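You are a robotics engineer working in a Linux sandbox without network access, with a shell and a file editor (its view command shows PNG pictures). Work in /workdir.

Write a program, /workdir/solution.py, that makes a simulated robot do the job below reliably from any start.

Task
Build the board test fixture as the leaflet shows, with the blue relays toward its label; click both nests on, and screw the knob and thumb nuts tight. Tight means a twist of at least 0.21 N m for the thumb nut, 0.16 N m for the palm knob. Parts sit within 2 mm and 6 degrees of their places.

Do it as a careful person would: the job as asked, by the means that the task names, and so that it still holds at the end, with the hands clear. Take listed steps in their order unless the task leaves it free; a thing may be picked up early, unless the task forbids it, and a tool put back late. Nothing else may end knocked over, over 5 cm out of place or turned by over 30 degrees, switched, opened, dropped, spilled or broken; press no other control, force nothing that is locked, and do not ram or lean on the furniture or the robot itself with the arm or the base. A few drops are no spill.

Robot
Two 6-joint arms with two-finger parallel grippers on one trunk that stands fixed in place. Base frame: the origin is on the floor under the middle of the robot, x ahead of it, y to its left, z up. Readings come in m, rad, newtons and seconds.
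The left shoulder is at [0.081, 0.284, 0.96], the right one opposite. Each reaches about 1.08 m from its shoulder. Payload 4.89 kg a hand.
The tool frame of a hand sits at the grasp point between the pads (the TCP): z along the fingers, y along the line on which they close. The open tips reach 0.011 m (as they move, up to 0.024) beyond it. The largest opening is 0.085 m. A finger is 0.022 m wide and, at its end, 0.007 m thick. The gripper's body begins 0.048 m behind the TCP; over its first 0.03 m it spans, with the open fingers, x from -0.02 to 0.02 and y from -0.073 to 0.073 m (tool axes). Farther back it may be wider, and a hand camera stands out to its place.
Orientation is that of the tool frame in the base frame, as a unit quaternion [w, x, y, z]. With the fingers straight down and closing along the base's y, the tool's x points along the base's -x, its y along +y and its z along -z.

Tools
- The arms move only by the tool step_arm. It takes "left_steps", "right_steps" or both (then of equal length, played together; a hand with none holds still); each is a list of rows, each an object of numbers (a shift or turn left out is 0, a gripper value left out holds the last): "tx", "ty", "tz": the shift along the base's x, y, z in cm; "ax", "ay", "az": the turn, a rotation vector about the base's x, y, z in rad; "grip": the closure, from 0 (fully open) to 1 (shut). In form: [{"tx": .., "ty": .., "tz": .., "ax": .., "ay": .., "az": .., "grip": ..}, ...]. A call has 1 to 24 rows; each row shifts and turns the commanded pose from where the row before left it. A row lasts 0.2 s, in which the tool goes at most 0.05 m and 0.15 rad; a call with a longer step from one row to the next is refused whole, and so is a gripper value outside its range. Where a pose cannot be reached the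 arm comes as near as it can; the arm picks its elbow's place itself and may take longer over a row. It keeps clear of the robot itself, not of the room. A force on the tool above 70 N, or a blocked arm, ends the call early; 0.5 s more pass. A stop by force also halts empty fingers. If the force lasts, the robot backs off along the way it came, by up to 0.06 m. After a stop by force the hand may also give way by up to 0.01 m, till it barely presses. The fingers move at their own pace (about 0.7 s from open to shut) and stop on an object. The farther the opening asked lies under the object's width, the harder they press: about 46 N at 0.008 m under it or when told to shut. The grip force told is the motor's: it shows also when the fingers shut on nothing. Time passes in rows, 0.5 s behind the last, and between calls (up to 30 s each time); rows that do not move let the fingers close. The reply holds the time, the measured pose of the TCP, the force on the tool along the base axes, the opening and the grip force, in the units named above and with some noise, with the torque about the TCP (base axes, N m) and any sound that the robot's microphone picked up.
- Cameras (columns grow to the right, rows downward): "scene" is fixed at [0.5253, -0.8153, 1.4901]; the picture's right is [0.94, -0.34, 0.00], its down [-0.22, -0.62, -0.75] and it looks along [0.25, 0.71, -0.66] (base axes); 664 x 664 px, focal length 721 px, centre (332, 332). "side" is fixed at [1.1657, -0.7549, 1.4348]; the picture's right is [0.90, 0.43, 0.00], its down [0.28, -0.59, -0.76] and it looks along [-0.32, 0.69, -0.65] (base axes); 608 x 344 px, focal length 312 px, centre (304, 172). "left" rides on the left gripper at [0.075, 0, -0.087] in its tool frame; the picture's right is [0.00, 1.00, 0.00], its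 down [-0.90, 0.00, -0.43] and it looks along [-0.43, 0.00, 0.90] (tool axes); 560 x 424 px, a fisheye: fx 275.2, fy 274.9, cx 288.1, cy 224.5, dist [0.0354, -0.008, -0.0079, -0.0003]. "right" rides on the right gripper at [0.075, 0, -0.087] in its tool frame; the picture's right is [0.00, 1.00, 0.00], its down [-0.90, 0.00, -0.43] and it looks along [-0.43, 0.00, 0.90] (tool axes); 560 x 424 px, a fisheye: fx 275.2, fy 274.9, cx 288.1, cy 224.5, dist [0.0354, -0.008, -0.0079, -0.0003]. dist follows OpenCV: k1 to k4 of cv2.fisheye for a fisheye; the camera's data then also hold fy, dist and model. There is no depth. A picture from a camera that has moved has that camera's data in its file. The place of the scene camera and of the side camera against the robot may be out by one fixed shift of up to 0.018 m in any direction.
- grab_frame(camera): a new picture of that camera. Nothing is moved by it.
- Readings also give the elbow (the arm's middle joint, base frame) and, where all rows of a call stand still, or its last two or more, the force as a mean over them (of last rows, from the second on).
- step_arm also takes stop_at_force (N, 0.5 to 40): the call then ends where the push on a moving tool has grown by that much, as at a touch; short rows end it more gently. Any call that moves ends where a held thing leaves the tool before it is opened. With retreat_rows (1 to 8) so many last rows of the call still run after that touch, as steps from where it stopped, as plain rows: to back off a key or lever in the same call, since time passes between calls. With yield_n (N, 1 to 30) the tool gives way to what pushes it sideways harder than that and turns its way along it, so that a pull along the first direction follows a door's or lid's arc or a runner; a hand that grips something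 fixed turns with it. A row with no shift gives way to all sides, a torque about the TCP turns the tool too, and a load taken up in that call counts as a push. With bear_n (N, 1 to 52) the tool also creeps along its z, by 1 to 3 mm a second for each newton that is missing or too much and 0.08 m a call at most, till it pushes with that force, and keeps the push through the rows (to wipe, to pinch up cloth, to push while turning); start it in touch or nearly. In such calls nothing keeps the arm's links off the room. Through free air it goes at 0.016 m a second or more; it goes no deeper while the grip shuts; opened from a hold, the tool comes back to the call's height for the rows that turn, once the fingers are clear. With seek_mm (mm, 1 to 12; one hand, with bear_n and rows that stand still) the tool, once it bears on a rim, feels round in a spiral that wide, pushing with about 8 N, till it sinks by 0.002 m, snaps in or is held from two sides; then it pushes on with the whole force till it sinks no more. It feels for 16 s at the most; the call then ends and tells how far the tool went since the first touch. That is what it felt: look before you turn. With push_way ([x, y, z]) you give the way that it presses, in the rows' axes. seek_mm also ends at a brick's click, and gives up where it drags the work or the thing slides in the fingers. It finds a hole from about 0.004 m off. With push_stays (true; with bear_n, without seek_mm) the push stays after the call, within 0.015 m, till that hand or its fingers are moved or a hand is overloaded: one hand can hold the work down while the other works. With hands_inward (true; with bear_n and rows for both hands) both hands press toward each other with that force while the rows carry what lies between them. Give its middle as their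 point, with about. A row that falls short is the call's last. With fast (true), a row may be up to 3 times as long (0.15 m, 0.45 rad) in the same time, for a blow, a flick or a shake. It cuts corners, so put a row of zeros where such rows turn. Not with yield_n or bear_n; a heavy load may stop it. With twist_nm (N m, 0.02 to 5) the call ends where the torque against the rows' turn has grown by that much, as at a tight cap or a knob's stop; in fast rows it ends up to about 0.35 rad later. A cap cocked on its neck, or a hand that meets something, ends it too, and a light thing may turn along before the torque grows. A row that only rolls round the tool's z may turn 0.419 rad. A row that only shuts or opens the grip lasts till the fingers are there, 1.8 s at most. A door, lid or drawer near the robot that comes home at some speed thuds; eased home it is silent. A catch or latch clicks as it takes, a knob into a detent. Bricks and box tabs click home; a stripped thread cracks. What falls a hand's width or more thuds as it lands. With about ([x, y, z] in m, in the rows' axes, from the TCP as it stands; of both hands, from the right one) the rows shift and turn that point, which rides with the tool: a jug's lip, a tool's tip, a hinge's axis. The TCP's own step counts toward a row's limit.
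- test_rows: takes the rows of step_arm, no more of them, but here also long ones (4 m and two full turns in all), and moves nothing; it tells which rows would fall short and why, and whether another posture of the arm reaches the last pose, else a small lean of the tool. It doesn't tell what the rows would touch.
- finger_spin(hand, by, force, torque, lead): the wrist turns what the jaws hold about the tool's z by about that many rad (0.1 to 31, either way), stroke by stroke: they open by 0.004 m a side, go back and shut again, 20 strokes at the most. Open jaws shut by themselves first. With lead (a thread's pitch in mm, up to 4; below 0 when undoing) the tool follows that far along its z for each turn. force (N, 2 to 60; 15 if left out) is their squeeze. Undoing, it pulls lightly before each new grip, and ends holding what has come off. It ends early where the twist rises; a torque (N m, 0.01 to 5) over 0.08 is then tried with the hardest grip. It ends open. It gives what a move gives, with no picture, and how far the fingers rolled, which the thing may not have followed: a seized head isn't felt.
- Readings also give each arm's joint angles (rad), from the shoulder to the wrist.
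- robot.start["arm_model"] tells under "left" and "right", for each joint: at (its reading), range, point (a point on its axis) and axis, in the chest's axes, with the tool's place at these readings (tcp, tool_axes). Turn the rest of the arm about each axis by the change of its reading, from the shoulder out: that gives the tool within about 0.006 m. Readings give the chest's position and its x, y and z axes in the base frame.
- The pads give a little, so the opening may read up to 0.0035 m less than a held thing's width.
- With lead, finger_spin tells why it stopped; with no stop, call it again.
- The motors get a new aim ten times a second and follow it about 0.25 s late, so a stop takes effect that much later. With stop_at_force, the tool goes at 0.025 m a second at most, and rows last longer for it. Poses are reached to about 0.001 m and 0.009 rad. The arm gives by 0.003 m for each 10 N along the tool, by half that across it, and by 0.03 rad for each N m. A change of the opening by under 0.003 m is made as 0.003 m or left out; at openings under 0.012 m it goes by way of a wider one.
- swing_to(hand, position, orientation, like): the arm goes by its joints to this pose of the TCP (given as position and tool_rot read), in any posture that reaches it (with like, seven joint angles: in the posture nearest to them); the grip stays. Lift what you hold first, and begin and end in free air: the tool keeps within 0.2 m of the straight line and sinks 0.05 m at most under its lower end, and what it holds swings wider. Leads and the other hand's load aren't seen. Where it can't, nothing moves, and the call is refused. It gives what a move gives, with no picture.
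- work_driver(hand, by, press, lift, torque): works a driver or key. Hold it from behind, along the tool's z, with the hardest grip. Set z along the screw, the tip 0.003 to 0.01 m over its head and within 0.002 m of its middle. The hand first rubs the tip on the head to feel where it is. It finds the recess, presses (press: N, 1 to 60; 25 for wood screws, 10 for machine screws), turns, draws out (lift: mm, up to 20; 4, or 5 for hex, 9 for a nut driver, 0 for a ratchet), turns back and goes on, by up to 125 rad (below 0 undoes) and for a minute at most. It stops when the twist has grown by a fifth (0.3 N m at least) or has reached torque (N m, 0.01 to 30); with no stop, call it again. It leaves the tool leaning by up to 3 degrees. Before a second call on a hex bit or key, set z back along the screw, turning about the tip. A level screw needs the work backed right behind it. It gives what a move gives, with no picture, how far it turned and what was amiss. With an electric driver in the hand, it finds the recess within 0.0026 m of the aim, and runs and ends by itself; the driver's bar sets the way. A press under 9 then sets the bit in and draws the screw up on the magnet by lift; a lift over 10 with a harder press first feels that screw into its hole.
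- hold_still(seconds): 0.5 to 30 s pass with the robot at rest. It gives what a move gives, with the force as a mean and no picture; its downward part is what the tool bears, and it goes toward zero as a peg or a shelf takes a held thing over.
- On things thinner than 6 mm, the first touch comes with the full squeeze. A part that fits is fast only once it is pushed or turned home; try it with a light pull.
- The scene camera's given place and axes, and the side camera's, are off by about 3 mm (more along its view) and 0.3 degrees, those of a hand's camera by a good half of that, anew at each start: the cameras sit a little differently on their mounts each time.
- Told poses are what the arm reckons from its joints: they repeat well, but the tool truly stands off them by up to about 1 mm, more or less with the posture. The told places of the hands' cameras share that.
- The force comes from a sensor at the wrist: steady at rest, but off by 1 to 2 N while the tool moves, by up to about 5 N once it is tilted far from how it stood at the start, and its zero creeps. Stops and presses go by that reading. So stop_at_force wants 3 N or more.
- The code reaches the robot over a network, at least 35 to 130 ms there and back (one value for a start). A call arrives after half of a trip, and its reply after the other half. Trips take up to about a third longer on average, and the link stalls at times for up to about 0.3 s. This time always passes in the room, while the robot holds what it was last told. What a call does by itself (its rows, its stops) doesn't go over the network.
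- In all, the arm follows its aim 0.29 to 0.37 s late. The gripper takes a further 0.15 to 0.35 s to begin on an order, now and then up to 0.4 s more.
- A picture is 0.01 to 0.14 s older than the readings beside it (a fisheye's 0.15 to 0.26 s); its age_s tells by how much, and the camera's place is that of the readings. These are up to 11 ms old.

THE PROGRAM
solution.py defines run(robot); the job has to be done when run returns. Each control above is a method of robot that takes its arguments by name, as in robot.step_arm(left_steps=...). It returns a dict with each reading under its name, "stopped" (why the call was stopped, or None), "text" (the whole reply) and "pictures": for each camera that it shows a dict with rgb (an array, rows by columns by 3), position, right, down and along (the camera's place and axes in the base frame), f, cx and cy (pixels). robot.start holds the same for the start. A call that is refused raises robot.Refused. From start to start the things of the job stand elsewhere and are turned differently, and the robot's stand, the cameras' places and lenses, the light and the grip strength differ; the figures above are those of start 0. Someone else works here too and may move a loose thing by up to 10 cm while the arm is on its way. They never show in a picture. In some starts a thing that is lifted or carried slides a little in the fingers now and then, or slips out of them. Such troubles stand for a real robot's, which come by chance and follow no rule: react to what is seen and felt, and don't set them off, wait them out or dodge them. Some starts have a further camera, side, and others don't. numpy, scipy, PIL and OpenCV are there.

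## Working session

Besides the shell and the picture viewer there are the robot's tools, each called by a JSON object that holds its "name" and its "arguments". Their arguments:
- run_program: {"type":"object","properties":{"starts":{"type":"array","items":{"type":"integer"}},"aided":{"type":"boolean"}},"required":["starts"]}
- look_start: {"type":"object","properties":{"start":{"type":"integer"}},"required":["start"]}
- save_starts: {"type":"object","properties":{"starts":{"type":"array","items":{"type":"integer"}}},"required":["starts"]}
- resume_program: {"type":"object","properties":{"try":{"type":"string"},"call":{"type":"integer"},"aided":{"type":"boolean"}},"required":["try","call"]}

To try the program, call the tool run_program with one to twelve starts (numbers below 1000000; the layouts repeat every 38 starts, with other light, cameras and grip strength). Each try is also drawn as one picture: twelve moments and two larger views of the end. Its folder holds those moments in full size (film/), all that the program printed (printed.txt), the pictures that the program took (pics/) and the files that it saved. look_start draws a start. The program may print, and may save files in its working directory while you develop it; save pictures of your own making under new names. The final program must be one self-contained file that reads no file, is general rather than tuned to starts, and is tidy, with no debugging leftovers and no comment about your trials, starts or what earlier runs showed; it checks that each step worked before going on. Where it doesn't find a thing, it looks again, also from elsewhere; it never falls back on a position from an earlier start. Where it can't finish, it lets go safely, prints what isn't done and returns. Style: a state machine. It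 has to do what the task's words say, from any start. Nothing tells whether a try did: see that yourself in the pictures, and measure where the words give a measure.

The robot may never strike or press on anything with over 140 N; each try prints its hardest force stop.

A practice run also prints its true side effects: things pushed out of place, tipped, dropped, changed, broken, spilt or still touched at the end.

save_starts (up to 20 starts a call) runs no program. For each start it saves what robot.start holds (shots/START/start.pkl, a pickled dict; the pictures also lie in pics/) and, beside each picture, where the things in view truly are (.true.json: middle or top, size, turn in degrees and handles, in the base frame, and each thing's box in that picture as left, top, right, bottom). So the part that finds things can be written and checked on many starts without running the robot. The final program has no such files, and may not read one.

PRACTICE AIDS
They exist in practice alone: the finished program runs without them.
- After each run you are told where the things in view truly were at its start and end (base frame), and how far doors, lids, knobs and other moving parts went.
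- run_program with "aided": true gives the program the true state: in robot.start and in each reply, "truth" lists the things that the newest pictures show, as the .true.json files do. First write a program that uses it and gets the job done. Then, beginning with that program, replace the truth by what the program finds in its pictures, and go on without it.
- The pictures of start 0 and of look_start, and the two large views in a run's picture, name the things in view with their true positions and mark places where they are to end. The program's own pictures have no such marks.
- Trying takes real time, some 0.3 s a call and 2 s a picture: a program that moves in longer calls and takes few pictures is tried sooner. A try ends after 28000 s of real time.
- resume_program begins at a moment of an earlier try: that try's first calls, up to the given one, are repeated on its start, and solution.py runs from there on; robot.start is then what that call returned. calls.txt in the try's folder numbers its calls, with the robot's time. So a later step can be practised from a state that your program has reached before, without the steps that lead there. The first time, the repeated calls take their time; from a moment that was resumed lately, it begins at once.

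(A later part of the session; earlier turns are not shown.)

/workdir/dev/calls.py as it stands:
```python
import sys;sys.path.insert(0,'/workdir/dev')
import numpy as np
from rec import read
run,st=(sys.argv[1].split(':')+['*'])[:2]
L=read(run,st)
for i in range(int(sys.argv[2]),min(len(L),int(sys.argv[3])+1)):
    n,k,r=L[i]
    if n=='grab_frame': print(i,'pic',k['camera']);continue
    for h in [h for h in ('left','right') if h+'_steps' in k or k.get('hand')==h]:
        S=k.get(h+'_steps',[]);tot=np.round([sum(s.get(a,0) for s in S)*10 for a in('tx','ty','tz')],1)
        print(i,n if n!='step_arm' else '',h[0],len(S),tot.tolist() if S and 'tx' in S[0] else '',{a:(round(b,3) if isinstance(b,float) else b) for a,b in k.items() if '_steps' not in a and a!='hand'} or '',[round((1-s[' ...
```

```bash
cd /workdir && cat src/c_view.py src/b2_parts.py src/b1_hand.py
```

```text
# ---------------------------------------------------------------- pictures

MOUNT = frame(np.array([[0, -0.90283, -0.43], [1, 0, 0], [0, -0.43, 0.90283]]), (0.0748, 0, -0.0872))


# For each paint: hue and its tolerance in degrees, the chroma at which it fades in and out, the least brightness.
PAINTS = {"red": (2, 13, (0.22, 0.4, 2, 3), 0), "orange": (28, 14, (0.17, 0.33, 2, 3), 0),
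          "brass": (64, 17, (0.19, 0.32, 2, 3), 0), "beige": (65, 22, (0.11, 0.16, 0.27, 0.33), 0.75),
          "cream": (65, 40, (0.03, 0.055, 0.14, 0.2), 0.6), "green": (145, 40, (0.12, 0.26, 2, 3), 0),
          "blue": (244, 28, (0.15, 0.28, 2, 3), 0), "slate": (230, 45, (0.025, 0.05, 0.16, 0.24), 0),
          "metal": (0, 360, (-2, -1, 0.05, 0.08), 0.7), "card": (50, 14, (0.2, 0.3, 2, 3), 0)}


def sample(image, pixels):
    """Bilinear look-up of an image at an array of (column, row) pairs."""
    grid = pixels.reshape(len(pixels), -1, 2).astype(np.float32)
    values = cv2.remap(image, grid, None, cv2.INTER_LINEAR, borderMode=cv2.BORDER_REPLICATE)
    return values.reshape(pixels.shape[:-1] + image.shape[2:])


class View:
    """One picture of a hand camera, with its colours taken relative to the bench's grey."""

    def __init__(self, hand, picture, tool, mount, width, cast=None, load=()):
        self.hand, self.picture, self.tool, self.width = hand, picture, tool, width
        self.pose = tool @ mount
        self.eye = self.pose[:3, 3]
        self.riders = [(hand_shape(width), tool), *((shape, tool @ pose) for shape, pose in load)]
        self.focal = np.array([picture["f"], picture["fy"]])
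        self.centre = np.array([picture["cx"], picture["cy"]])
        self.angles = np.linspace(0, 1.45, 300)
        self.radii = self.angles * np.polyval([*picture["dist"][::-1], 1], self.angles ** 2)
        self.rgb = np.asarray(picture["rgb"])
        self.size = np.array(self.rgb.shape[1::-1])
        self.open = self._open_area()
        patches = cv2.resize(self.rgb.astype(np.float32) + 2, tuple(self.size // 4), interpolation=cv2.INTER_AREA)
        usable = cv2.resize(self.open * 1.0, tuple(self.size // 4), interpolation=cv2.INTER_AREA) > 0.99
        self.cast = commonest_cast(patches[usable]) if cast is None else cast
        light = cv2.resize(bench_light(patches / self.cast, usable), tuple(self.size))
        red, green, blue = cv2.split(((self.rgb + 2.0) / self.cast / light[..., None]).astype(np.float32))
        self.contrast = cv2.merge([(red + green + blue) / 3, red - green, green - blue])
        grey, warm, yellow = cv2.split(cv2.GaussianBlur(self.contrast, (0, 0), 0.8))
        self.brightness = grey + np.maximum(np.maximum(2 * warm + yellow, yellow - warm), -warm - 2 * yellow) / 3
        self.chroma, self.hue = cv2.cartToPolar(warm, yellow, angleInDegrees=True)
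        self.chroma /= self.brightness + 0.08
        self.paints = {}

    def _open_area(self):
        """The pixels inside the lens's circle that the hand and its load do not cover."""
        columns, rows = np.meshgrid(*map(np.arange, self.size))
        inside = np.hypot(columns - self.centre[0], rows - self.centre[1]) < 1.04 * self.focal[0]
        return inside & (cv2.dilate(self.drawn(self.riders), np.ones((5, 5))) == 0)

    def project(self, points):
        local = (points - self.eye) @ self.pose[:3, :3]
        off_axis = np.hypot(local[..., 0], local[..., 1]) + 1e-12
        radius = np.interp(np.arctan2(off_axis, local[..., 2]), self.angles, self.radii)
        return self.centre + self.focal * local[..., :2] * (radius / off_axis)[..., None]

    def rays(self, pixels):
        flat = (pixels - self.centre) / self.focal
        angle = np.interp(np.linalg.norm(flat, axis=-1, keepdims=True), self.radii, self.angles)
        return np.concatenate([unit(flat) * np.sin(angle), np.cos(angle)], -1) @ self.pose[:3, :3].T

    def at_height(self, pixels, height):
        rays = self.rays(pixels)
        return self.eye + rays * (height - self.eye[2]) / np.minimum(rays[..., 2:], -1e-3)

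    def in_frame(self, pixels, border=4):
        inside = ((pixels > border) & (pixels < self.size - 1 - border)).all(-1)
        return inside & (np.linalg.norm(pixels - self.centre, axis=-1) < 1.04 * self.focal[0] - border)

    def shows(self, points):
        pixels = self.project(points)
        cells = np.clip(np.rint(pixels).astype(int), 0, self.size - 1)
        return self.in_frame(pixels) & self.open[cells[..., 1], cells[..., 0]]

    def scale(self, point):
        """Pixels for each metre at a point."""
        return self.focal[0] / np.linalg.norm(point - self.eye)

    def drawn(self, bodies, ink=lambda paint: 1, corner=(0, 0), zoom=1, canvas=None):
        """Draws the solids of some (shape, pose) from far to near, each in the ink of its paint."""
        canvas = np.zeros(self.size[::-1], np.uint8) if canvas is None else canvas
        solids = [(apply(pose, solid.patches), solid.paint) for shape, pose in bodies for solid in shape.solids]
        for patches, paint in sorted(solids, key=lambda solid: solid[0][0, -1, 2] + solid[0][0, 0, 2]):
            for pixels in np.rint((self.project(patches) - corner) * zoom * 8).astype(np.int32):
                cv2.fillConvexPoly(canvas, cv2.convexHull(pixels), ink(paint), shift=3)
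        return canvas

    def hits(self, shape, pose, others, rays):
        """What rays meet first among a body (index 0), the hand with its load, and other bodies."""
        riders = [rider for rider in self.riders if rider[0] is not shape]
        return first_hits([(shape, pose), *riders, *others], self.eye, rays)

    def paint(self, name):
        """How much each pixel looks like a paint, from 0 to 255."""
        if name not in self.paints:
            self.paints[name] = (self._likeness(name) * 255).astype(np.uint8)
        return self.paints[name]

    def _likeness(self, name):
        if name == "black":
            return ramp(self.brightness, 0.72, 0.52) * ramp(self.chroma, 0.17, 0.11)
        if name == "white":
            return ramp(self.brightness + 3 * self.chroma, 1.14, 1.36) * ramp(self.chroma, 0.14, 0.1)
        if name == "edge":
            return ramp(cv2.morphologyEx(self.brightness, cv2.MORPH_GRADIENT, np.ones((5, 5))), 0.06, 0.25)
        if name == "print":
            busy, papery = (cv2.blur(self.paint(cue) * self.open, (31, 31)) / 255 for cue in ("edge", "cream"))
            marked = ramp(8 * self.chroma + np.abs(self.brightness - 1), 0.3, 0.5)
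            return marked * ramp(busy, 0.1, 0.3) * ramp(papery, 0.1, 0.25)
        hue, tolerance, chroma, least = PAINTS[name]
        return (ramp(np.abs((self.hue - hue + 180) % 360 - 180), 1.3 * tolerance, 0.7 * tolerance)
                * np.interp(self.chroma, chroma, (0, 1, 1, 0)) * ramp(self.brightness, least - 0.15, least + 0.1))


def commonest_cast(colours):
    """The commonest colour, scaled to a green of one."""
    logs = np.log(colours)
    tones = np.c_[(logs[:, ::2] - logs[:, 1:2]) / 0.02, logs[:, 1] / 0.4]
    alike = np.abs(tones[::97, None] - tones[None]).max(-1) < 1
    return np.median((colours / colours[:, 1:2])[alike[alike.sum(1).argmax()]], axis=0)


def bench_light(colours, usable):
    """How bright the bench is, or would be, at each place of a picture."""
    grey = colours.mean(-1)
    neutral = usable * (ramp(np.ptp(colours, axis=-1) / grey, 0.05, 0.02) + 1e-3)
    counts, levels = np.histogram(np.log(grey), 40, (np.log(45), np.log(215)), weights=neutral)
    usual = np.exp(levels[np.convolve(counts, np.hanning(9), "same").argmax()] + 0.02)
    weight = neutral * ramp(np.abs(np.log(grey / usual)), 0.4, 0.25)
    return (cv2.GaussianBlur(weight * grey, (0, 0), 8) + 0.03 * usual) / (cv2.GaussianBlur(weight, (0, 0), 8) + 0.03)


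# ---------------------------------------------------------------- fitting a shape to pictures

def seen_edges(view, shape, pose, others):
    """The edge points that a view shows: index, paint on either side, and weight."""
    points = apply(pose, shape.points)
    to_eye = unit(apply(inverse(pose), view.eye) - shape.points)
    front_a, front_b = (shape.face_a * to_eye).sum(1), (shape.face_b * to_eye).sum(1)
    outline = front_a * front_b < 0
    inner = (shape.sharp | shape.marked) & (np.minimum(front_a, front_b) > 0.2)
    index = np.flatnonzero((outline | inner) & view.in_frame(view.project(points)))
    pixels, normals = edge_pixels(view, shape, pose, index)
    rays = view.rays(np.concatenate([pixels, pixels - 2 * normals, pixels + 2 * normals]))
    hits = view.hits(shape, pose, others, rays)
    depth, paint, owner = (values.reshape(3, -1) for values in hits)
    distance = np.linalg.norm(points[index] - view.eye, axis=1)
    crowded = ((owner[1:] > 0) & (depth[1:] < distance - 4 * MM)).any(0)
    seen = (depth[0] > distance - 0.6 * MM) & ~crowded
    paint = np.where((owner[1:] == 0) & (paint[1] != paint[2]), paint[1:], "")
    weight = np.where((paint != "").any(0) | shape.marked[index], 1.0, 0.3)
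    seen &= (hits[1].reshape(3, -1)[1:] != UNTRACKED).all(0) | (owner[1:] > 0).any(0)
    return index[seen], paint[:, seen], weight[seen]


def edge_pixels(view, shape, pose, index):
    points = shape.points[index]
    pixels = view.project(apply(pose, points))
    along = unit(view.project(apply(pose, points + 1e-4 * shape.along[index])) - pixels)
    return pixels, along[:, ::-1] * (1, -1)


def edge_offsets(view, pixels, normals, paints, reach):
    """How far along its normal each edge lies in the picture, and how plain it is there."""
    half = int(2 * reach) + 4
    steps = np.arange(-half, half + 1) * 0.5
    line = pixels[:, None] + steps[:, None] * normals[:, None]
    beside = (normals[:, ::-1] * (1, -1))[:, None]
    profile = sum(sample(view.contrast, line + k * beside) for k in (-1, 0, 1)) / 3
    change = profile[:, 4:] + profile[:, 3:-1] - profile[:, 1:-3] - profile[:, :-4]
    slope = np.linalg.norm(change, axis=-1)[:, 1:-1] / 3
    likeness = np.zeros(line.shape[:2])
    for side, sign in zip(paints, (1, -1)):
        for name in set(side) - {""}:
            likeness[side == name] += sign / 255 * sample(view.paint(name), line[side == name])
    agrees = np.clip(likeness[:, :-8] - likeness[:, 8:], -0.2, 1)
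    before, here, after = slope[:, :-2], slope[:, 1:-1], slope[:, 2:]
    steps = steps[4:-4]
    plain = here ** 2 / (here ** 2 + 0.025 ** 2) * ((here >= before) & (here > after))
    merit = plain * here ** 0.3 * (0.35 + agrees) * np.exp(-0.7 * (steps / reach) ** 2)
    best = np.arange(len(pixels)), merit.argmax(1)
    bend = np.minimum(before[best] + after[best] - 2 * here[best], -1e-6)
    return steps[best[1]] + np.clip(0.25 * (before[best] - after[best]) / bend, -0.3, 0.3), plain[best]


def leeway(shifts, turns, axes=np.eye(3)):
    """The weight of a prior pose that may be off by so many mm and degrees along given axes."""
    basis = np.kron(np.eye(2), axes)
    spread = np.r_[np.multiply(shifts, MM), np.multiply(turns, DEG)]
    return basis @ np.diag(spread ** -2.0) @ basis.T


FREE = leeway((20, 20, 20), (30, 30, 30))
LEVEL = leeway((20, 20, 0.5), (0.1, 0.1, 30))


def fit(shape, pose, views, prior=LEVEL, search=4 * MM, others=(), anchor=None):
    """Moves a pose until the shape's edges lie on the pictures' edges."""
    anchor = pose if anchor is None else anchor
    edges, bloom = {}, 0.0
    for stage, share in enumerate((1, 0.7, 0.45, 0.25, 0.1, 0)):
        rows, offsets, weights, tolerances = [], [], [], []
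        for view in views:
            if stage % 2 == 0:
                edges[view] = seen_edges(view, shape, pose, others)
            index, paints, weight = edges[view]
            if len(index) < 3:
                continue
            reach = np.clip(share * search * view.scale(pose[:3, 3]), 1.5, 40)
            pixels, normals = edge_pixels(view, shape, pose, index)
            offset, plain = edge_offsets(view, pixels, normals, paints, reach)
            points = apply(pose, shape.points[index])
            pull = ((view.project(points[:, None] + 1e-5 * np.eye(3)) - pixels[:, None])
                    * normals[:, None]).sum(-1) / 1e-5
            outward = (paints[0] != "") * 1.0 - (paints[1] != "")
            rows.append(np.c_[pull, np.cross(points - pose[:3, 3], pull), outward])
            offsets.append(offset - bloom * outward)
            weights.append(weight * plain * min(1, 60 / weight.sum()) / 0.5 ** 2)
            tolerances.append(np.full(len(index), 0.2 + 0.25 * reach))
        if not rows:
            break
        rows, offsets, weights, tolerances = map(np.concatenate, (rows, offsets, weights, tolerances))
        stiffness = np.pad(prior, (0, 1))
        stiffness[6, 6] = 0.15 ** -2 if share < 0.2 else 1e6
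        back, step = np.r_[gap(pose, anchor), -bloom], np.zeros(7)
        for slack in (3, 2, 1, 1):
            weighted = rows.T * weights / (1 + ((offsets - rows @ step) / (slack * tolerances)) ** 2) ** 2
            step = np.linalg.solve(weighted @ rows + stiffness, weighted @ offsets + stiffness @ back)
        pose, bloom = nudged(pose, step), bloom + step[6]
    return pose


def match(shape, pose, views, others=()):
    """How well the pictures bear out a pose, from 0 to 1, by its edges and by its paints."""
    scores, weights, seen = [(0, 0)], [1e-9], 0
    for view in views:
        index, paints, weight = seen_edges(view, shape, pose, others)
        if len(index) >= 6:
            offset, plain = edge_offsets(view, *edge_pixels(view, shape, pose, index), paints, 3)
            spread = 0.7 + 0.15 * MM * view.scale(pose[:3, 3])
            edges = np.average(plain * np.exp(-0.5 * (offset / spread) ** 2), weights=weight)
            scores.append((edges, paint_overlap(view, shape, pose, others)))
            weights.append(np.sqrt(weight.sum()) * view.scale(pose[:3, 3]))
            seen += len(index) / len(views)
    match.last = np.average(scores, 0, weights)
    return np.sqrt(np.prod(np.average(scores, 0, weights)) * ramp(seen, 0, 14))


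def paint_overlap(view, shape, pose, others):
    """The share of a body that shows its paints, less what spills over its outline."""
    outline = view.project(apply(pose, shape.corners))
    rim = 0.2 * np.ptp(outline, axis=0).max()
    pixels = np.stack(np.meshgrid(*np.linspace(outline.min(0) - rim, outline.max(0) + rim, 26).T), -1).reshape(-1, 2)
    pixels = pixels[view.in_frame(pixels)]
    _, paints, owner = view.hits(shape, pose, others, view.rays(pixels))
    shown = spilt = 0
    for name in set(paints[owner == 0]):
        likeness = sample(view.paint(name), pixels) / 255
        shown += likeness[(owner == 0) & (paints == name)].sum()
        spilt += likeness[owner < 0].sum() * (name != "metal") * np.mean(paints[owner == 0] == name)
    return shown / ((owner == 0).sum() + 0.7 * spilt + 1e-9)


# ---------------------------------------------------------------- the parts' shapes, in mm

POSTS = ((74, 0), (-74, 0))
PEGS = ((31, 0), (-31, 0))
WINDOWS = ((26, 0), (-26, 0))
CORNERS = ((52, 19), (52, -19), (-52, 19), (-52, -19))

BASE = Shape([box("slate", 190, 100, 3, 17), box("white", 110, 11, 17, 17.2, (0, -41)),
              *(lathe("metal", [(17, 10), (84, 10), (85, 8.4)], at) for at in POSTS),
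              *(lathe("metal", [(85, 7.4), (103, 7.4)], at) for at in POSTS),
              *(lathe("brass", [(17, 8), (20, 8)], at) for at in PEGS),
              *(lathe("brass", [(20, 4), (26, 3)], at, 8) for at in PEGS)],
             [circle(6.5, 17, at) for at in CORNERS])
BOARD = Shape([box("green", 76, 44, 0, 1.6), box("orange", 40, 9, 1.6, 12, (0, 15.5)),
               *(box("blue", 15, 19.4, 1.6, 16.6, (x, -9)) for x in (10, -10))],
              [circle(4.6, 1.6, at) for at in PEGS])
PILLAR = Shape([lathe("brass", [(7, 13.86), (33, 13.86)], sides=6),
                lathe("brass", [(0, 3.8), (2, 6), (7, 6)], sides=12),
                lathe("brass", [(33, 6), (38, 6), (40, 3.8)], sides=12)])
PROBE_PLATE = Shape([box("orange", 170, 58, 0, 8)],
                    [*(circle(10.6, 8, at) for at in POSTS), *(circle(6.7, 8, at) for at in CORNERS),
                     *(rectangle(14.4, 20.4, 8, at) for at in WINDOWS)])
BLOCK = Shape([box("beige", 20, 28, 10, 17), box("beige", 14, 20, 0, 10)])
NEST = Shape(hollow_box("blue", 40, 54, 0, 8, 20.7, 28.8) + hollow_box("blue", 40, 54, 8, 10.7, 25.7, 45.7))
SLEEVE = Shape([lathe("red", [(0, 20), (30, 20)])], [circle(10.6, 30)])
PRESS_PLATE = Shape([box("metal", 170, 40, 0, 8), lathe("metal", [(8, 6), (19, 6)])],
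                    [*(circle(10.6, 8, at) for at in POSTS), *(circle(7.4, 8, at) for at in WINDOWS)])
PIN = Shape([lathe("white", [(22, 14), (31.1, 14), (32, 12.2)]), lathe("white", [(0, 4), (5, 7), (22, 7)], sides=12)])
KNOB = Shape([lathe("green", [(19, 30), (28.4, 30), (31.4, 22), (32.4, 10)], sides=12),
              lathe("green", [(0, 15), (19, 15)])])
NUT = Shape([lathe("black", [(4.5, 28), (14.6, 28)], sides=12), lathe("black", [(0, 16), (4.5, 16)])],
            [circle(8.4, 14.6)])

RACK = Shape([box("cream", 200, 100, 0, 19)])
TRAY = Shape([box("cream", 150, 252, 0, 5.5, (0, -94)), box("cream", 48, 24, 5.5, 16, (0, -181.5)),
              *(box("cream", 10, 154, 5.5, 20, (x, -45)) for x in (42, -42))])
LEAFLET = Shape([Solid([rectangle(420, 180, 0, (0, 90)), rectangle(420, 6, 258, (0, 152))], "print")])


# ---------------------------------------------------------------- the gripper's shape

OPEN = 0.0852


def tip_length(width):
    """How far the finger tips reach beyond the TCP at an opening."""
    return np.sqrt(0.0575 ** 2 - (width / 2 - 0.0057) ** 2) - 0.0334


def gripper_link(side, joints, half_width):
    """A flat piece of a finger, drawn round joints given as the tool's y, z and a radius."""
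    corners = [(side * (y + r * np.cos(a)), z + r * np.sin(a))
               for y, z, r in joints for a in np.arange(8) * np.pi / 4]
    outline = cv2.convexHull(np.array(corners, np.float32))[:, 0]
    return Solid([[(x, y, z) for y, z in outline] for x in (-half_width, half_width)], UNTRACKED)


def hand_shape(width):
    return hand_shape_mm(round(width / MM, 1))


@lru_cache(64)
def hand_shape_mm(opening):
    half, tip = opening / 2, tip_length(opening * MM) / MM
    swing = np.arcsin((half - 5.7) / 57.5) - 0.57
    pivot, knuckle, heel = (13.2, -77.9, 6.5), (half + 7.5, tip - 44.5, 6.2), (half + 25.5, tip - 51, 5.2)
    crank = (30.6 + 31.8 * np.cos(swing), -84 - 31.8 * np.sin(swing), 6)
    solids = [Solid([rectangle(70, 84, -90), rectangle(40, 66, -57), rectangle(30, 46, -52)], UNTRACKED)]
    for side in (1, -1):
        pad = [rectangle(length, 6.6, tip - back, (0, side * (half + 3.4)))
               for back, length in ((37.4, 22), (3.4, 22), (0, 16))]
        solids += [Solid(pad, "black"),
                   gripper_link(side, [(half + 8.5, tip - 18, 3), (half + 9.5, tip - 44, 3)], 7.5),
                   gripper_link(side, [knuckle, heel], 13.5),
                   gripper_link(side, [knuckle, pivot], 19.5),
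                   gripper_link(side, [heel, crank], 13.5)]
    return Shape(solids, spacing=1.5 * MM, creases=False)
```

View /workdir/runs/021_start43/film.png

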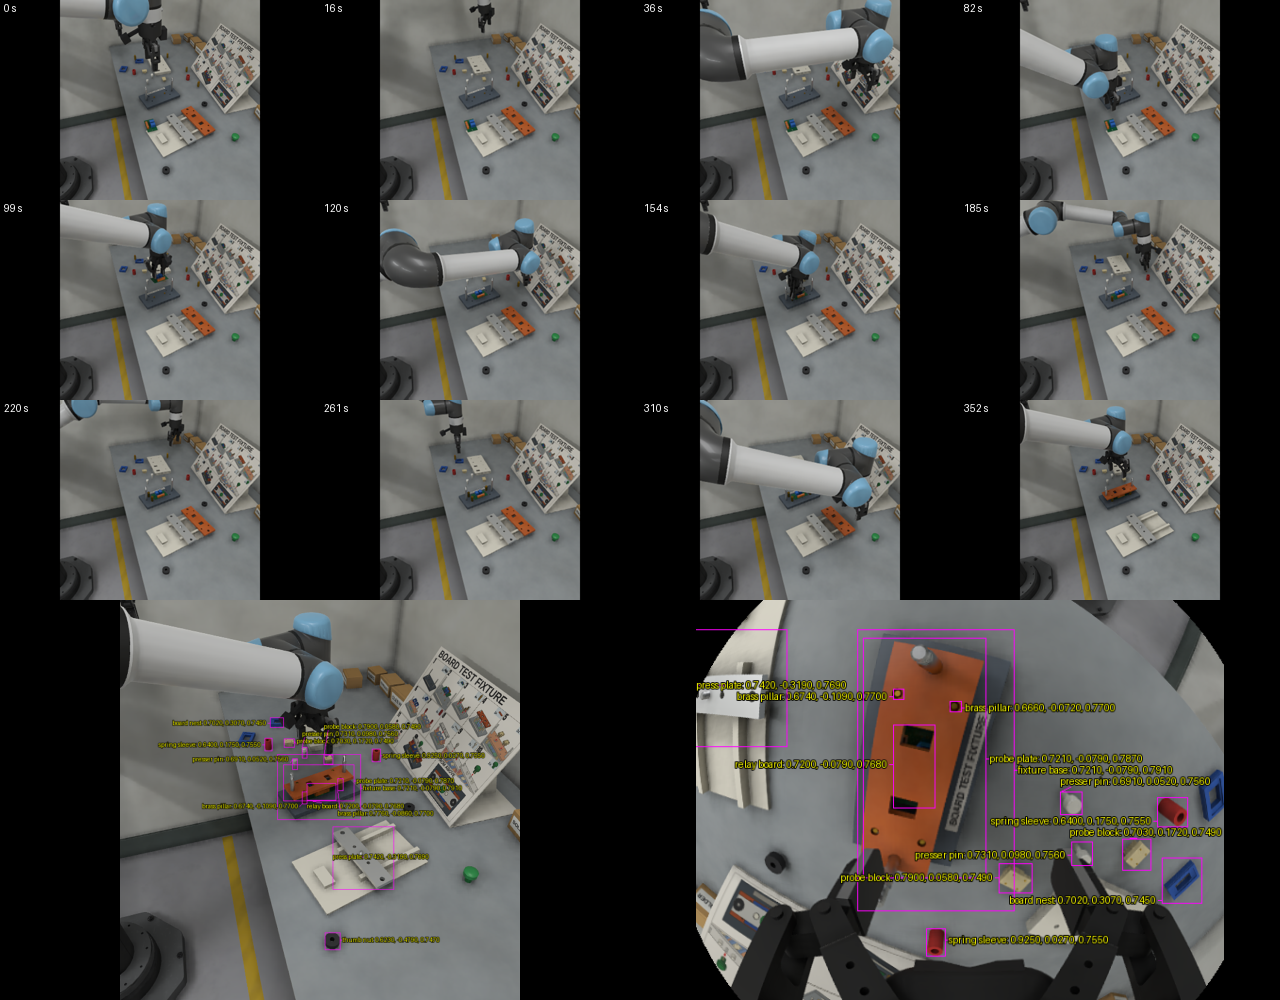

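```bash
cd /workdir && sed -n '/^\[208\]/,/^\[225\]/p' runs/021_start44/log.txt | cut -c1-150; python3 dev/calls.py 21:44 209 224 | cut -c1-200; echo; sed -n '/^\[7[0-9]\]/,/^\[162\]/p' runs/021_start50/log.txt | cut -c1-130 | tail -32
```

```text
[208] study > grasp probe block [629.0, 424.1, 748.8] up1.00 s0.89 l c2.9 lean16/16 g6/6 cpu63 t396 real10
[218]   hold [-1.2, -0.1, 3.9, -0.0, 1.1, 0.1] 0.87
[218]   base [0.8, 0.6, 0.4, 0.1, -0.4, 0.1] [0.85 0.85]
[221]   hold [0.0, -0.0, -0.1, 0.0, -0.4, -0.0] 0.88
[221]   base [0.0, -0.2, -0.2, -0.1, -0.0, 0.0] [0.84 0.86]
[223]   lower True [-0.2, -0.2, -2.8, -0.2, 0.0, -0.3]
[223] insert SETBACK the probe block met no seat stopped in row 8 (left hand): the force on the tool changed by as much as was asked; the c
[224] recover > carry 
[225]   hold [-0.1, 0.0, -0.1, 0.0, -0.6, 0.0] 0.89
209  l 1   [40.0] 399.5 [0.6614, 0.4242, 0.8418] w 0.04 0.0 [0.5, -0.1, -0.3] [0.0, 0.04, 0.02]  
210  l 6 [-29.6, -3.2, -16.7]   401.6 [0.6317, 0.4214, 0.8249] w 0.04 0.0 [0.4, -0.7, -0.5] [0.11, 0.03, -0.01]  
211  l 3 [-0.0, -0.1, -13.9] {'stop_at_force': 8}  403.2 [0.6316, 0.4214, 0.8109] w 0.04 0.1 [0.3, -0.3, 0.0] [0.02, 0.0, -0.01]  
212 pic left
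213  l 7 [-0.0, -0.2, -34.8] {'stop_at_force': 6}  405.9 [0.6321, 0.4212, 0.7762] w 0.04 0.1 [0.2, -1.0, 0.3] [0.11, -0.02, -0.02]  
214  l 1   [18.0] 407.4 [0.6321, 0.4212, 0.7763] w 0.0281 42.8 [0.2, -0.8, 0.3] [0.08, -0.01, -0.02]  
215  l 6 [0.0, 0.0, 30.0] {'stop_at_force': 12}  409.8 [0.6319, 0.4209, 0.806] w 0.0281 42.5 [-0.2, -0.6, -1.0] [0.08, -0.04, -0.06]  
216  l 3 [0.0, 0.0, 30.2]   411.4 [0.6318, 0.4213, 0.8364] w 0.0281 42.1 [0.2, -0.8, -0.8] [0.09, 0.01, -0.04]  
217  l 21 [150.0, -544.5, 15.9]   416.3 [0.7816, -0.1243, 0.8515] w 0.0281 42.4 [-0.3, 0.5, 0.0] [-0.08, -0.02, 0.03]  
218 pic left
219  l 3 [28.8, 0.8, -1.9]   418.0 [0.8112, -0.1235, 0.8501] w 0.0281 42.4 [-0.4, 0.0, -0.2] [-0.03, -0.05, 0.03]  
220  l 3 [-0.3, 0.2, -13.2] {'stop_at_force': 8}  419.7 [0.8106, -0.1232, 0.8375] w 0.0281 42.3 [-0.1, -0.1, 0.0] [0.0, 0.0, 0.02]  
221 pic left
222  l 3 [0.0, 0.2, -3.7]   421.4 [0.8107, -0.1232, 0.8333] w 0.0281 42.1 [-0.2, -0.1, 0.0] [-0.01, -0.02, 0.04]  
223  l 9 [0.0, 0.0, -20.8] {'stop_at_force': 8}  423.7 [0.8104, -0.1231, 0.8187] w 0.0281 42.9 [-0.1, 0.1, 0.3] [0.03, -0.01, 0.02] stopped in row 8 (left hand): the force on the tool changed by as mu
224  l 3 [0.0, 0.0, 30.9]   425.1 [0.8105, -0.1232, 0.8497] w 0.0281 42.3 [-0.2, -0.1, -0.4] [0.0, -0.03, 0.02]  

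[72] study > grasp relay board [691.9, 33.5, 768.0] up0.98 s0.86 l c0.5 lean8/3 g6/6 cpu49 t154 real5
[82]   hold [-0.3, -0.1, 0.3, 0.0, -0.2, -0.0] 0.85
[82]   base [0.2, -0.2, -0.2, -0.0, -0.1, -0.1] [0.75 0.94]
[85]   hold [0.0, -0.0, -0.2, -0.0, -0.2, 0.0] 0.84
[85]   base [0.1, 0.3, 0.4, -0.0, 0.2, 0.1] [0.71 0.92]
[87]   lower True [0.3, 0.4, 0.1, -0.0, 0.0, -0.0]
[87] insert > release h0.1 clicks0
[90]   check [0.87 0.82]
[97] study > grasp pillar [822.9, 191.2, 760.9] up1.00 s0.82 l c0.0 lean1/0 g6/6 cpu53 t193 real6
[107]   hold [-0.3, -0.1, 0.3, 0.1, 0.2, -0.2] 0.83
[107]   base [-0.3, 0.3, 0.6, 0.0, -0.1, -0.2] [0.73 0.85]
[109]   DROP pillar
[110]   HEARD thud
[111] carry SETBACK the pillar slipped out 
[112] recover > choose 
[117] study > grasp pillar [833.7, -0.0, 759.5] up1.00 s0.87 r c0.0 lean0/0 g6/6 cpu57 t228 real6
[124] grasp SETBACK the pillar slipped out stopped in row 6 (right hand): the held thing left the tool; the commanded pose is now 
[126] recover > choose 
[133] study > grasp pillar [811.1, 140.2, 759.6] up1.00 s0.78 l c0.0 lean0/0 g6/6 cpu61 t258 real7
[143]   hold [-0.6, 0.0, -0.3, -0.0, 0.3, 0.0] 0.71
[143]   base [-0.6, 1.0, 0.0, 0.0, 0.0, -0.5] [0.71 0.83]
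[147]   hold [0.2, -0.0, 0.0, 0.0, 0.3, -0.0] 0.7
[147]   base [0.1, -0.1, 0.2, -0.0, -0.0, -0.1] [0.72 0.81]
[149]   lower True [0.7, -0.4, 16.1, -0.2, -0.0, 0.2]
[150]   SEEK 12 [0.1, -1.2, 15.4, -0.1, 0.1, -1.0] None
[151]   lower True [-0.6, -0.8, 14.5, -0.1, 0.1, 0.0]
[152]   SEEK 12 [-1.0, 1.6, -0.0, -1.0, -0.9, 0.2] None
[153]   lower True [-1.0, 1.6, -0.0, -1.0, -0.9, 0.0]
[153] insert > release h-0.0 clicks0
[162]   RECHECK (np.float64(0.76), [-0.2, -0.2, 1.0, 0.8, 0.2, 87.2])
```

```bash
cd /workdir && f(){ sed -n "/^\[$2\]/,/^\[$3\]/p" runs/021_start$1/log.txt | grep -v -e '  base' -e '  hold' -e 'recover >' -e '  check' | sed 's/ cpu.*//; s/study > //; s/np.float64//; s/stopped in row.*//' | cut -c1-120; }; f 50 168 313; echo ==== 47; f 47 199 420
```

```text
[168] grasp pillar [636.6, -74.5, 745.2] up-0.03 s0.82 r c8.2 lean52/37 g6/6
[183]   lower True [-0.1, -0.1, -0.3, 0.0, 0.1, -0.2]
[183] insert > release h-0.3 clicks0
[192]   RECHECK ((0.79), [-0.0, 0.3, 0.7, 0.6, 0.1, 32.8])
[196] grasp pillar [833.4, -0.0, 759.0] up1.00 s0.89 r c0.0 lean0/0 g6/6
[205]   DROP pillar
[207] carry SETBACK the pillar slipped out 
[214] grasp pillar [533.8, 199.1, 759.4] up1.00 s0.83 r c0.0 lean0/0 g6/6
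[230]   lower True [-0.3, -0.1, 0.1, 0.4, -0.1, 0.2]
[230] insert > release h0.1 clicks0
[239] search > choose 
[244] grasp pillar [805.4, 18.4, 760.3] up1.00 s0.81 l c0.0 lean0/0 g6/6
[260]   lower True [0.4, -0.2, 0.1, -0.1, -0.0, -0.2]
[260] insert > release h0.1 clicks0
[269] grasp probe plate [840.8, -316.6, 762.7] up1.00 s0.95 r c0.1 lean0/0 g6/6
[278]   DROP probe plate
[280] carry SETBACK the probe plate slipped out 
[286] search > choose 
[290] grasp probe plate [751.3, -96.9, 757.8] up0.98 s0.54 l c2.5 lean12/2 g6/6
[308]   lower True [0.8, 0.2, 59.7, -0.1, 0.1, 0.3]
[309]   SEEK 12 [0.2, -1.5, 22.9, 8.3, -1.1, 0.5] None
[310]   lower True [0.4, -2.2, 22.4, 8.3, -1.1, 0.5]
[311]   SEEK 12 [2.5, -3.7, 4.4, 12.4, 0.6, 4.3] None
[312]   lower True [3.2, -4.2, 3.9, 12.6, 0.5, 4.3]
[313]   SEEK 12 [-0.3, -4.2, 1.0, 10.6, 0.5, 1.5] None
==== 47
[199] grasp pillar [630.9, -135.2, 763.4] up0.02 s0.81 l c13.0 lean54/39 g1/6
[214]   lower True [0.0, 0.2, -3.6, -0.0, 0.1, 0.1]
[216] set_down > choose 
[222] grasp pillar [615.4, -167.8, 762.0] up-0.01 s0.80 r c8.7 lean52/37 g4/6
[239]   lower True [-0.0, -0.1, 1.5, -0.1, -0.2, 0.3]
[239] insert > release h1.5 clicks0
[248] grasp pillar [745.4, 7.9, 760.5] up1.00 s0.71 r c0.0 lean0/0 g6/6
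[264]   lower True [-0.1, 0.2, -0.0, -0.0, -0.4, -0.1]
[264] insert > release h-0.0 clicks0
[273] grasp probe plate [879.0, -292.4, 763.7] up1.00 s0.74 r c0.1 lean0/0 g6/6
[282]   DROP probe plate
[284] carry SETBACK the probe plate slipped out 
[290] search > choose 
[294] grasp probe plate [824.5, -272.2, 770.5] up0.99 s0.67 r c1.0 lean6/2 g4/6
[309]   lower True [0.4, 0.2, -0.1, -0.2, 0.0, -0.1]
[309] insert > release h-0.1 clicks0
[317] grasp probe block [654.8, 37.9, 748.7] up1.00 s0.93 r c0.5 lean0/0 g6/6
[332]   lower True [0.6, -0.0, -0.6, -0.2, 0.2, 0.1]
[332] insert > release h-0.6 clicks0
[341] grasp probe block [924.8, -146.1, 748.7] up1.00 s0.91 r c1.0 lean0/0 g6/6
[356]   lower True [0.7, -0.3, -0.7, 0.1, 0.2, 0.0]
[356] insert > release h-0.7 clicks0
[367] grasp nest [935.3, 370.8, 745.9] up1.00 s0.91 l c0.3 lean0/0 g6/6
[384]   lower True [0.5, 0.2, 1.2, -0.0, -0.1, -0.1]
[384] insert > push_home h1.2 clicks0
[385]   bear 18 [0.9, -0.2, 1.0, -0.1, -0.4, -0.1] None
[386]   bear 28 [0.7, 0.1, -0.5, -0.1, -0.4, -0.1] snap
[386] push_home > release h-0.5 clicks1
[397] grasp nest [628.0, 244.0, 745.3] up1.00 s0.89 r c0.0 lean0/1 g6/6
[412]   lower True [0.1, -0.1, 0.7, -0.2, -0.1, -0.2]
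[412] insert > push_home h0.7 clicks1
[413]   bear 18 [0.3, 0.1, -0.7, 0.2, -0.2, -0.2] snap
[413] push_home > release h-0.7 clicks2
[421] grasp sleeve [594.9, -52.8, 755.6] up1.00 s0.96 r c0.0 lean0/0 g6/6
[430]   DROP sleeve
[432] carry SETBACK the sleeve slipped out 
[439] grasp sleeve [642.5, 380.2, 755.4] up1.00 s1.01 l c0.0 lean0/0 g6/6
[454]   lower True [0.1, -0.4, -0.9, -0.1, -0.2, 0.0]
[454] insert > release h-0.9 clicks2
[481] search > choose 
[485] grasp sleeve [614.4, -169.5, 806.6] up1.00 s0.97 r c0.1 lean0/1 g6/6
[500]   lower True [0.5, 0.3, -1.0, 0.1, 0.2, 0.1]
[500] insert > release h-1.0 clicks2
[509] grasp press plate [789.3, -302.5, 769.8] up1.00 s0.74 r c0.1 lean0/0 g6/6
[518]   DROP press plate
[520] carry SETBACK the press plate slipped out 
[524] search > choose 
[528] grasp press plate [731.6, -280.9, 767.4] up1.00 s0.65 r c0.1 lean1/2 g6/6
[533] grasp SETBACK the right hand was held up 
[539] grasp press plate [731.8, -280.7, 767.1] up1.00 s0.66 r c0.3 lean0/2 g6/6
[544] grasp SETBACK the right hand was held up 
[550] drag press plate [731.4, -280.8, 767.3] up1.00 s0.67 
[554]   lower False [45.6, -140.9, -43.0, 15.5, -15.4, 87.3]
[556] drag > choose 
[561] grasp press plate [731.5, -280.8, 766.7] up1.00 s0.67 r c2.0 lean22/20 g6/6
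[566] grasp SETBACK the right hand was held up 
[572] grasp press plate [731.5, -280.7, 766.7] up1.00 s0.65 r c2.1 lean0/2 g6/6
[577] grasp SETBACK the right hand was held up 
[583] drag press plate [731.3, -280.7, 767.1] up1.00 s0.66 
[587]   lower False [44.2, -140.4, -43.1, 0.1, -24.4, -1.8]
[589] drag > choose 
[594] grasp press plate [731.1, -280.7, 767.4] up1.00 s0.67 r c2.3 lean22/24 g6/6
[599] grasp SETBACK the right hand was held up 
[605] grasp press plate [731.1, -280.7, 767.2] up1.00 s0.66 r c2.2 lean0/2 g6/6
[621]   lower True [0.0, 0.5, 0.4, 0.2, 0.1, 0.0]
[621] insert > release h0.4 clicks2
[630] choose presser pin [937.9, 57.0, 755.2] up1.00 s0.76 
[634] grasp presser pin [942.7, 294.5, 755.4] up1.00 s0.80 l c0.1 lean0/0 g6/6
[643]   DROP presser pin
[645] carry SETBACK the presser pin slipped out 
[651] search > choose 
[655] grasp presser pin [906.0, 227.4, 756.3] up1.00 s0.78 l c0.0 lean0/0 g6/6
[671]   lower True [0.3, -0.4, -0.5, 0.1, -0.1, -0.0]
[671] insert > release h-0.5 clicks2
[680] search > choose 
[686] grasp presser pin [936.5, 57.0, 757.0] up1.00 s0.67 l c1.9 lean10/11 g6/6
[695]   DROP presser pin
[697] carry SETBACK the presser pin slipped out 
[703] search > choose 
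[707] grasp presser pin [887.0, 24.7, 756.9] up1.00 s0.76 l c0.8 lean5/5 g6/6
[721]   lower True [0.1, 0.2, 0.2, 0.2, -0.0, 0.1]
[721] insert > release h0.2 clicks2
[729] grasp palm knob [937.5, -452.6, 754.6] up1.00 s0.95 r c0.0 lean1/0 g6/6
[744]   lower True [-0.2, -0.4, -1.0, 0.3, -0.3, -0.4]
[744] insert SETBACK the palm knob met no seat 
[752]   lower False [0.2, 0.0, -1.9, 0.1, 0.0, -0.0]
[752] insert SETBACK the palm knob met no seat 
[760]   lower True [0.4, -0.2, -1.9, -0.0, 0.0, 0.2]
[760] insert SETBACK the palm knob met no seat 
[765]   lower True [0.3, -0.1, -4.6, -0.0, -0.2, 0.2]
[767] set_down > choose 
[774] grasp palm knob [653.2, -10.2, 756.3] up1.00 s0.96 l c0.0 lean0/0 g6/6
[789]   lower False [-0.2, 0.6, -1.1, -0.1, 0.3, 0.4]
[789] insert SETBACK the palm knob met no seat 
[797]   lower False [0.1, 0.2, -1.2, 0.1, 0.2, 0.1]
[797] insert SETBACK the palm knob met no seat 
[806]   lower False [-0.2, 0.4, -1.3, -0.2, 0.1, -0.1]
[806] insert SETBACK the palm knob met no seat 
[811]   lower True [-0.5, -0.2, -4.3, 0.1, -0.2, -0.2]
[813] set_down > choose 
[820] grasp palm knob [654.1, -8.7, 755.4] up1.00 s0.95 r c0.0 lean0/0 g6/6
[835]   lower False [0.7, -0.2, -1.4, 0.1, -0.2, -0.2]
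[835] insert SETBACK the palm knob met no seat 
[843]   lower False [-0.1, 0.4, -1.8, 0.1, -0.1, 0.4]
[843] insert SETBACK the palm knob met no seat 
[848]   lower True [0.3, 0.4, -4.9, -0.0, -0.2, -0.2]
[850] set_down > choose 
[856] drag palm knob [654.1, -9.6, 755.6] up1.00 s0.95 
[862]   lower False [-19.1, 123.9, -77.3, 0.2, -0.1, -61.6]
[864] drag > choose 
[870] choose palm knob [638.8, 3.3, 755.6] up1.00 s0.95 
[874] grasp palm knob [628.7, -58.1, 754.4] up0.39 s0.84 l c6.6 lean26/44 g6/6
[879] grasp SETBACK the left hand was held up 
[885] grasp palm knob [629.0, -58.6, 753.0] up0.38 s0.87 l c9.0 lean26/45 g4/6
[890] grasp SETBACK the left hand was held up 
[896] drag palm knob [629.1, -58.3, 754.1] up0.39 s0.83 
[901]   lower False [-38.6, 82.4, -74.2, 11.4, 43.3, 27.1]
[903] drag > choose 
[909] grasp palm knob [628.4, -57.9, 754.2] up0.36 s0.84 l c11.0 lean26/46 g6/6
[914] grasp SETBACK the left hand was held up 
[916] withdraw > None 
```

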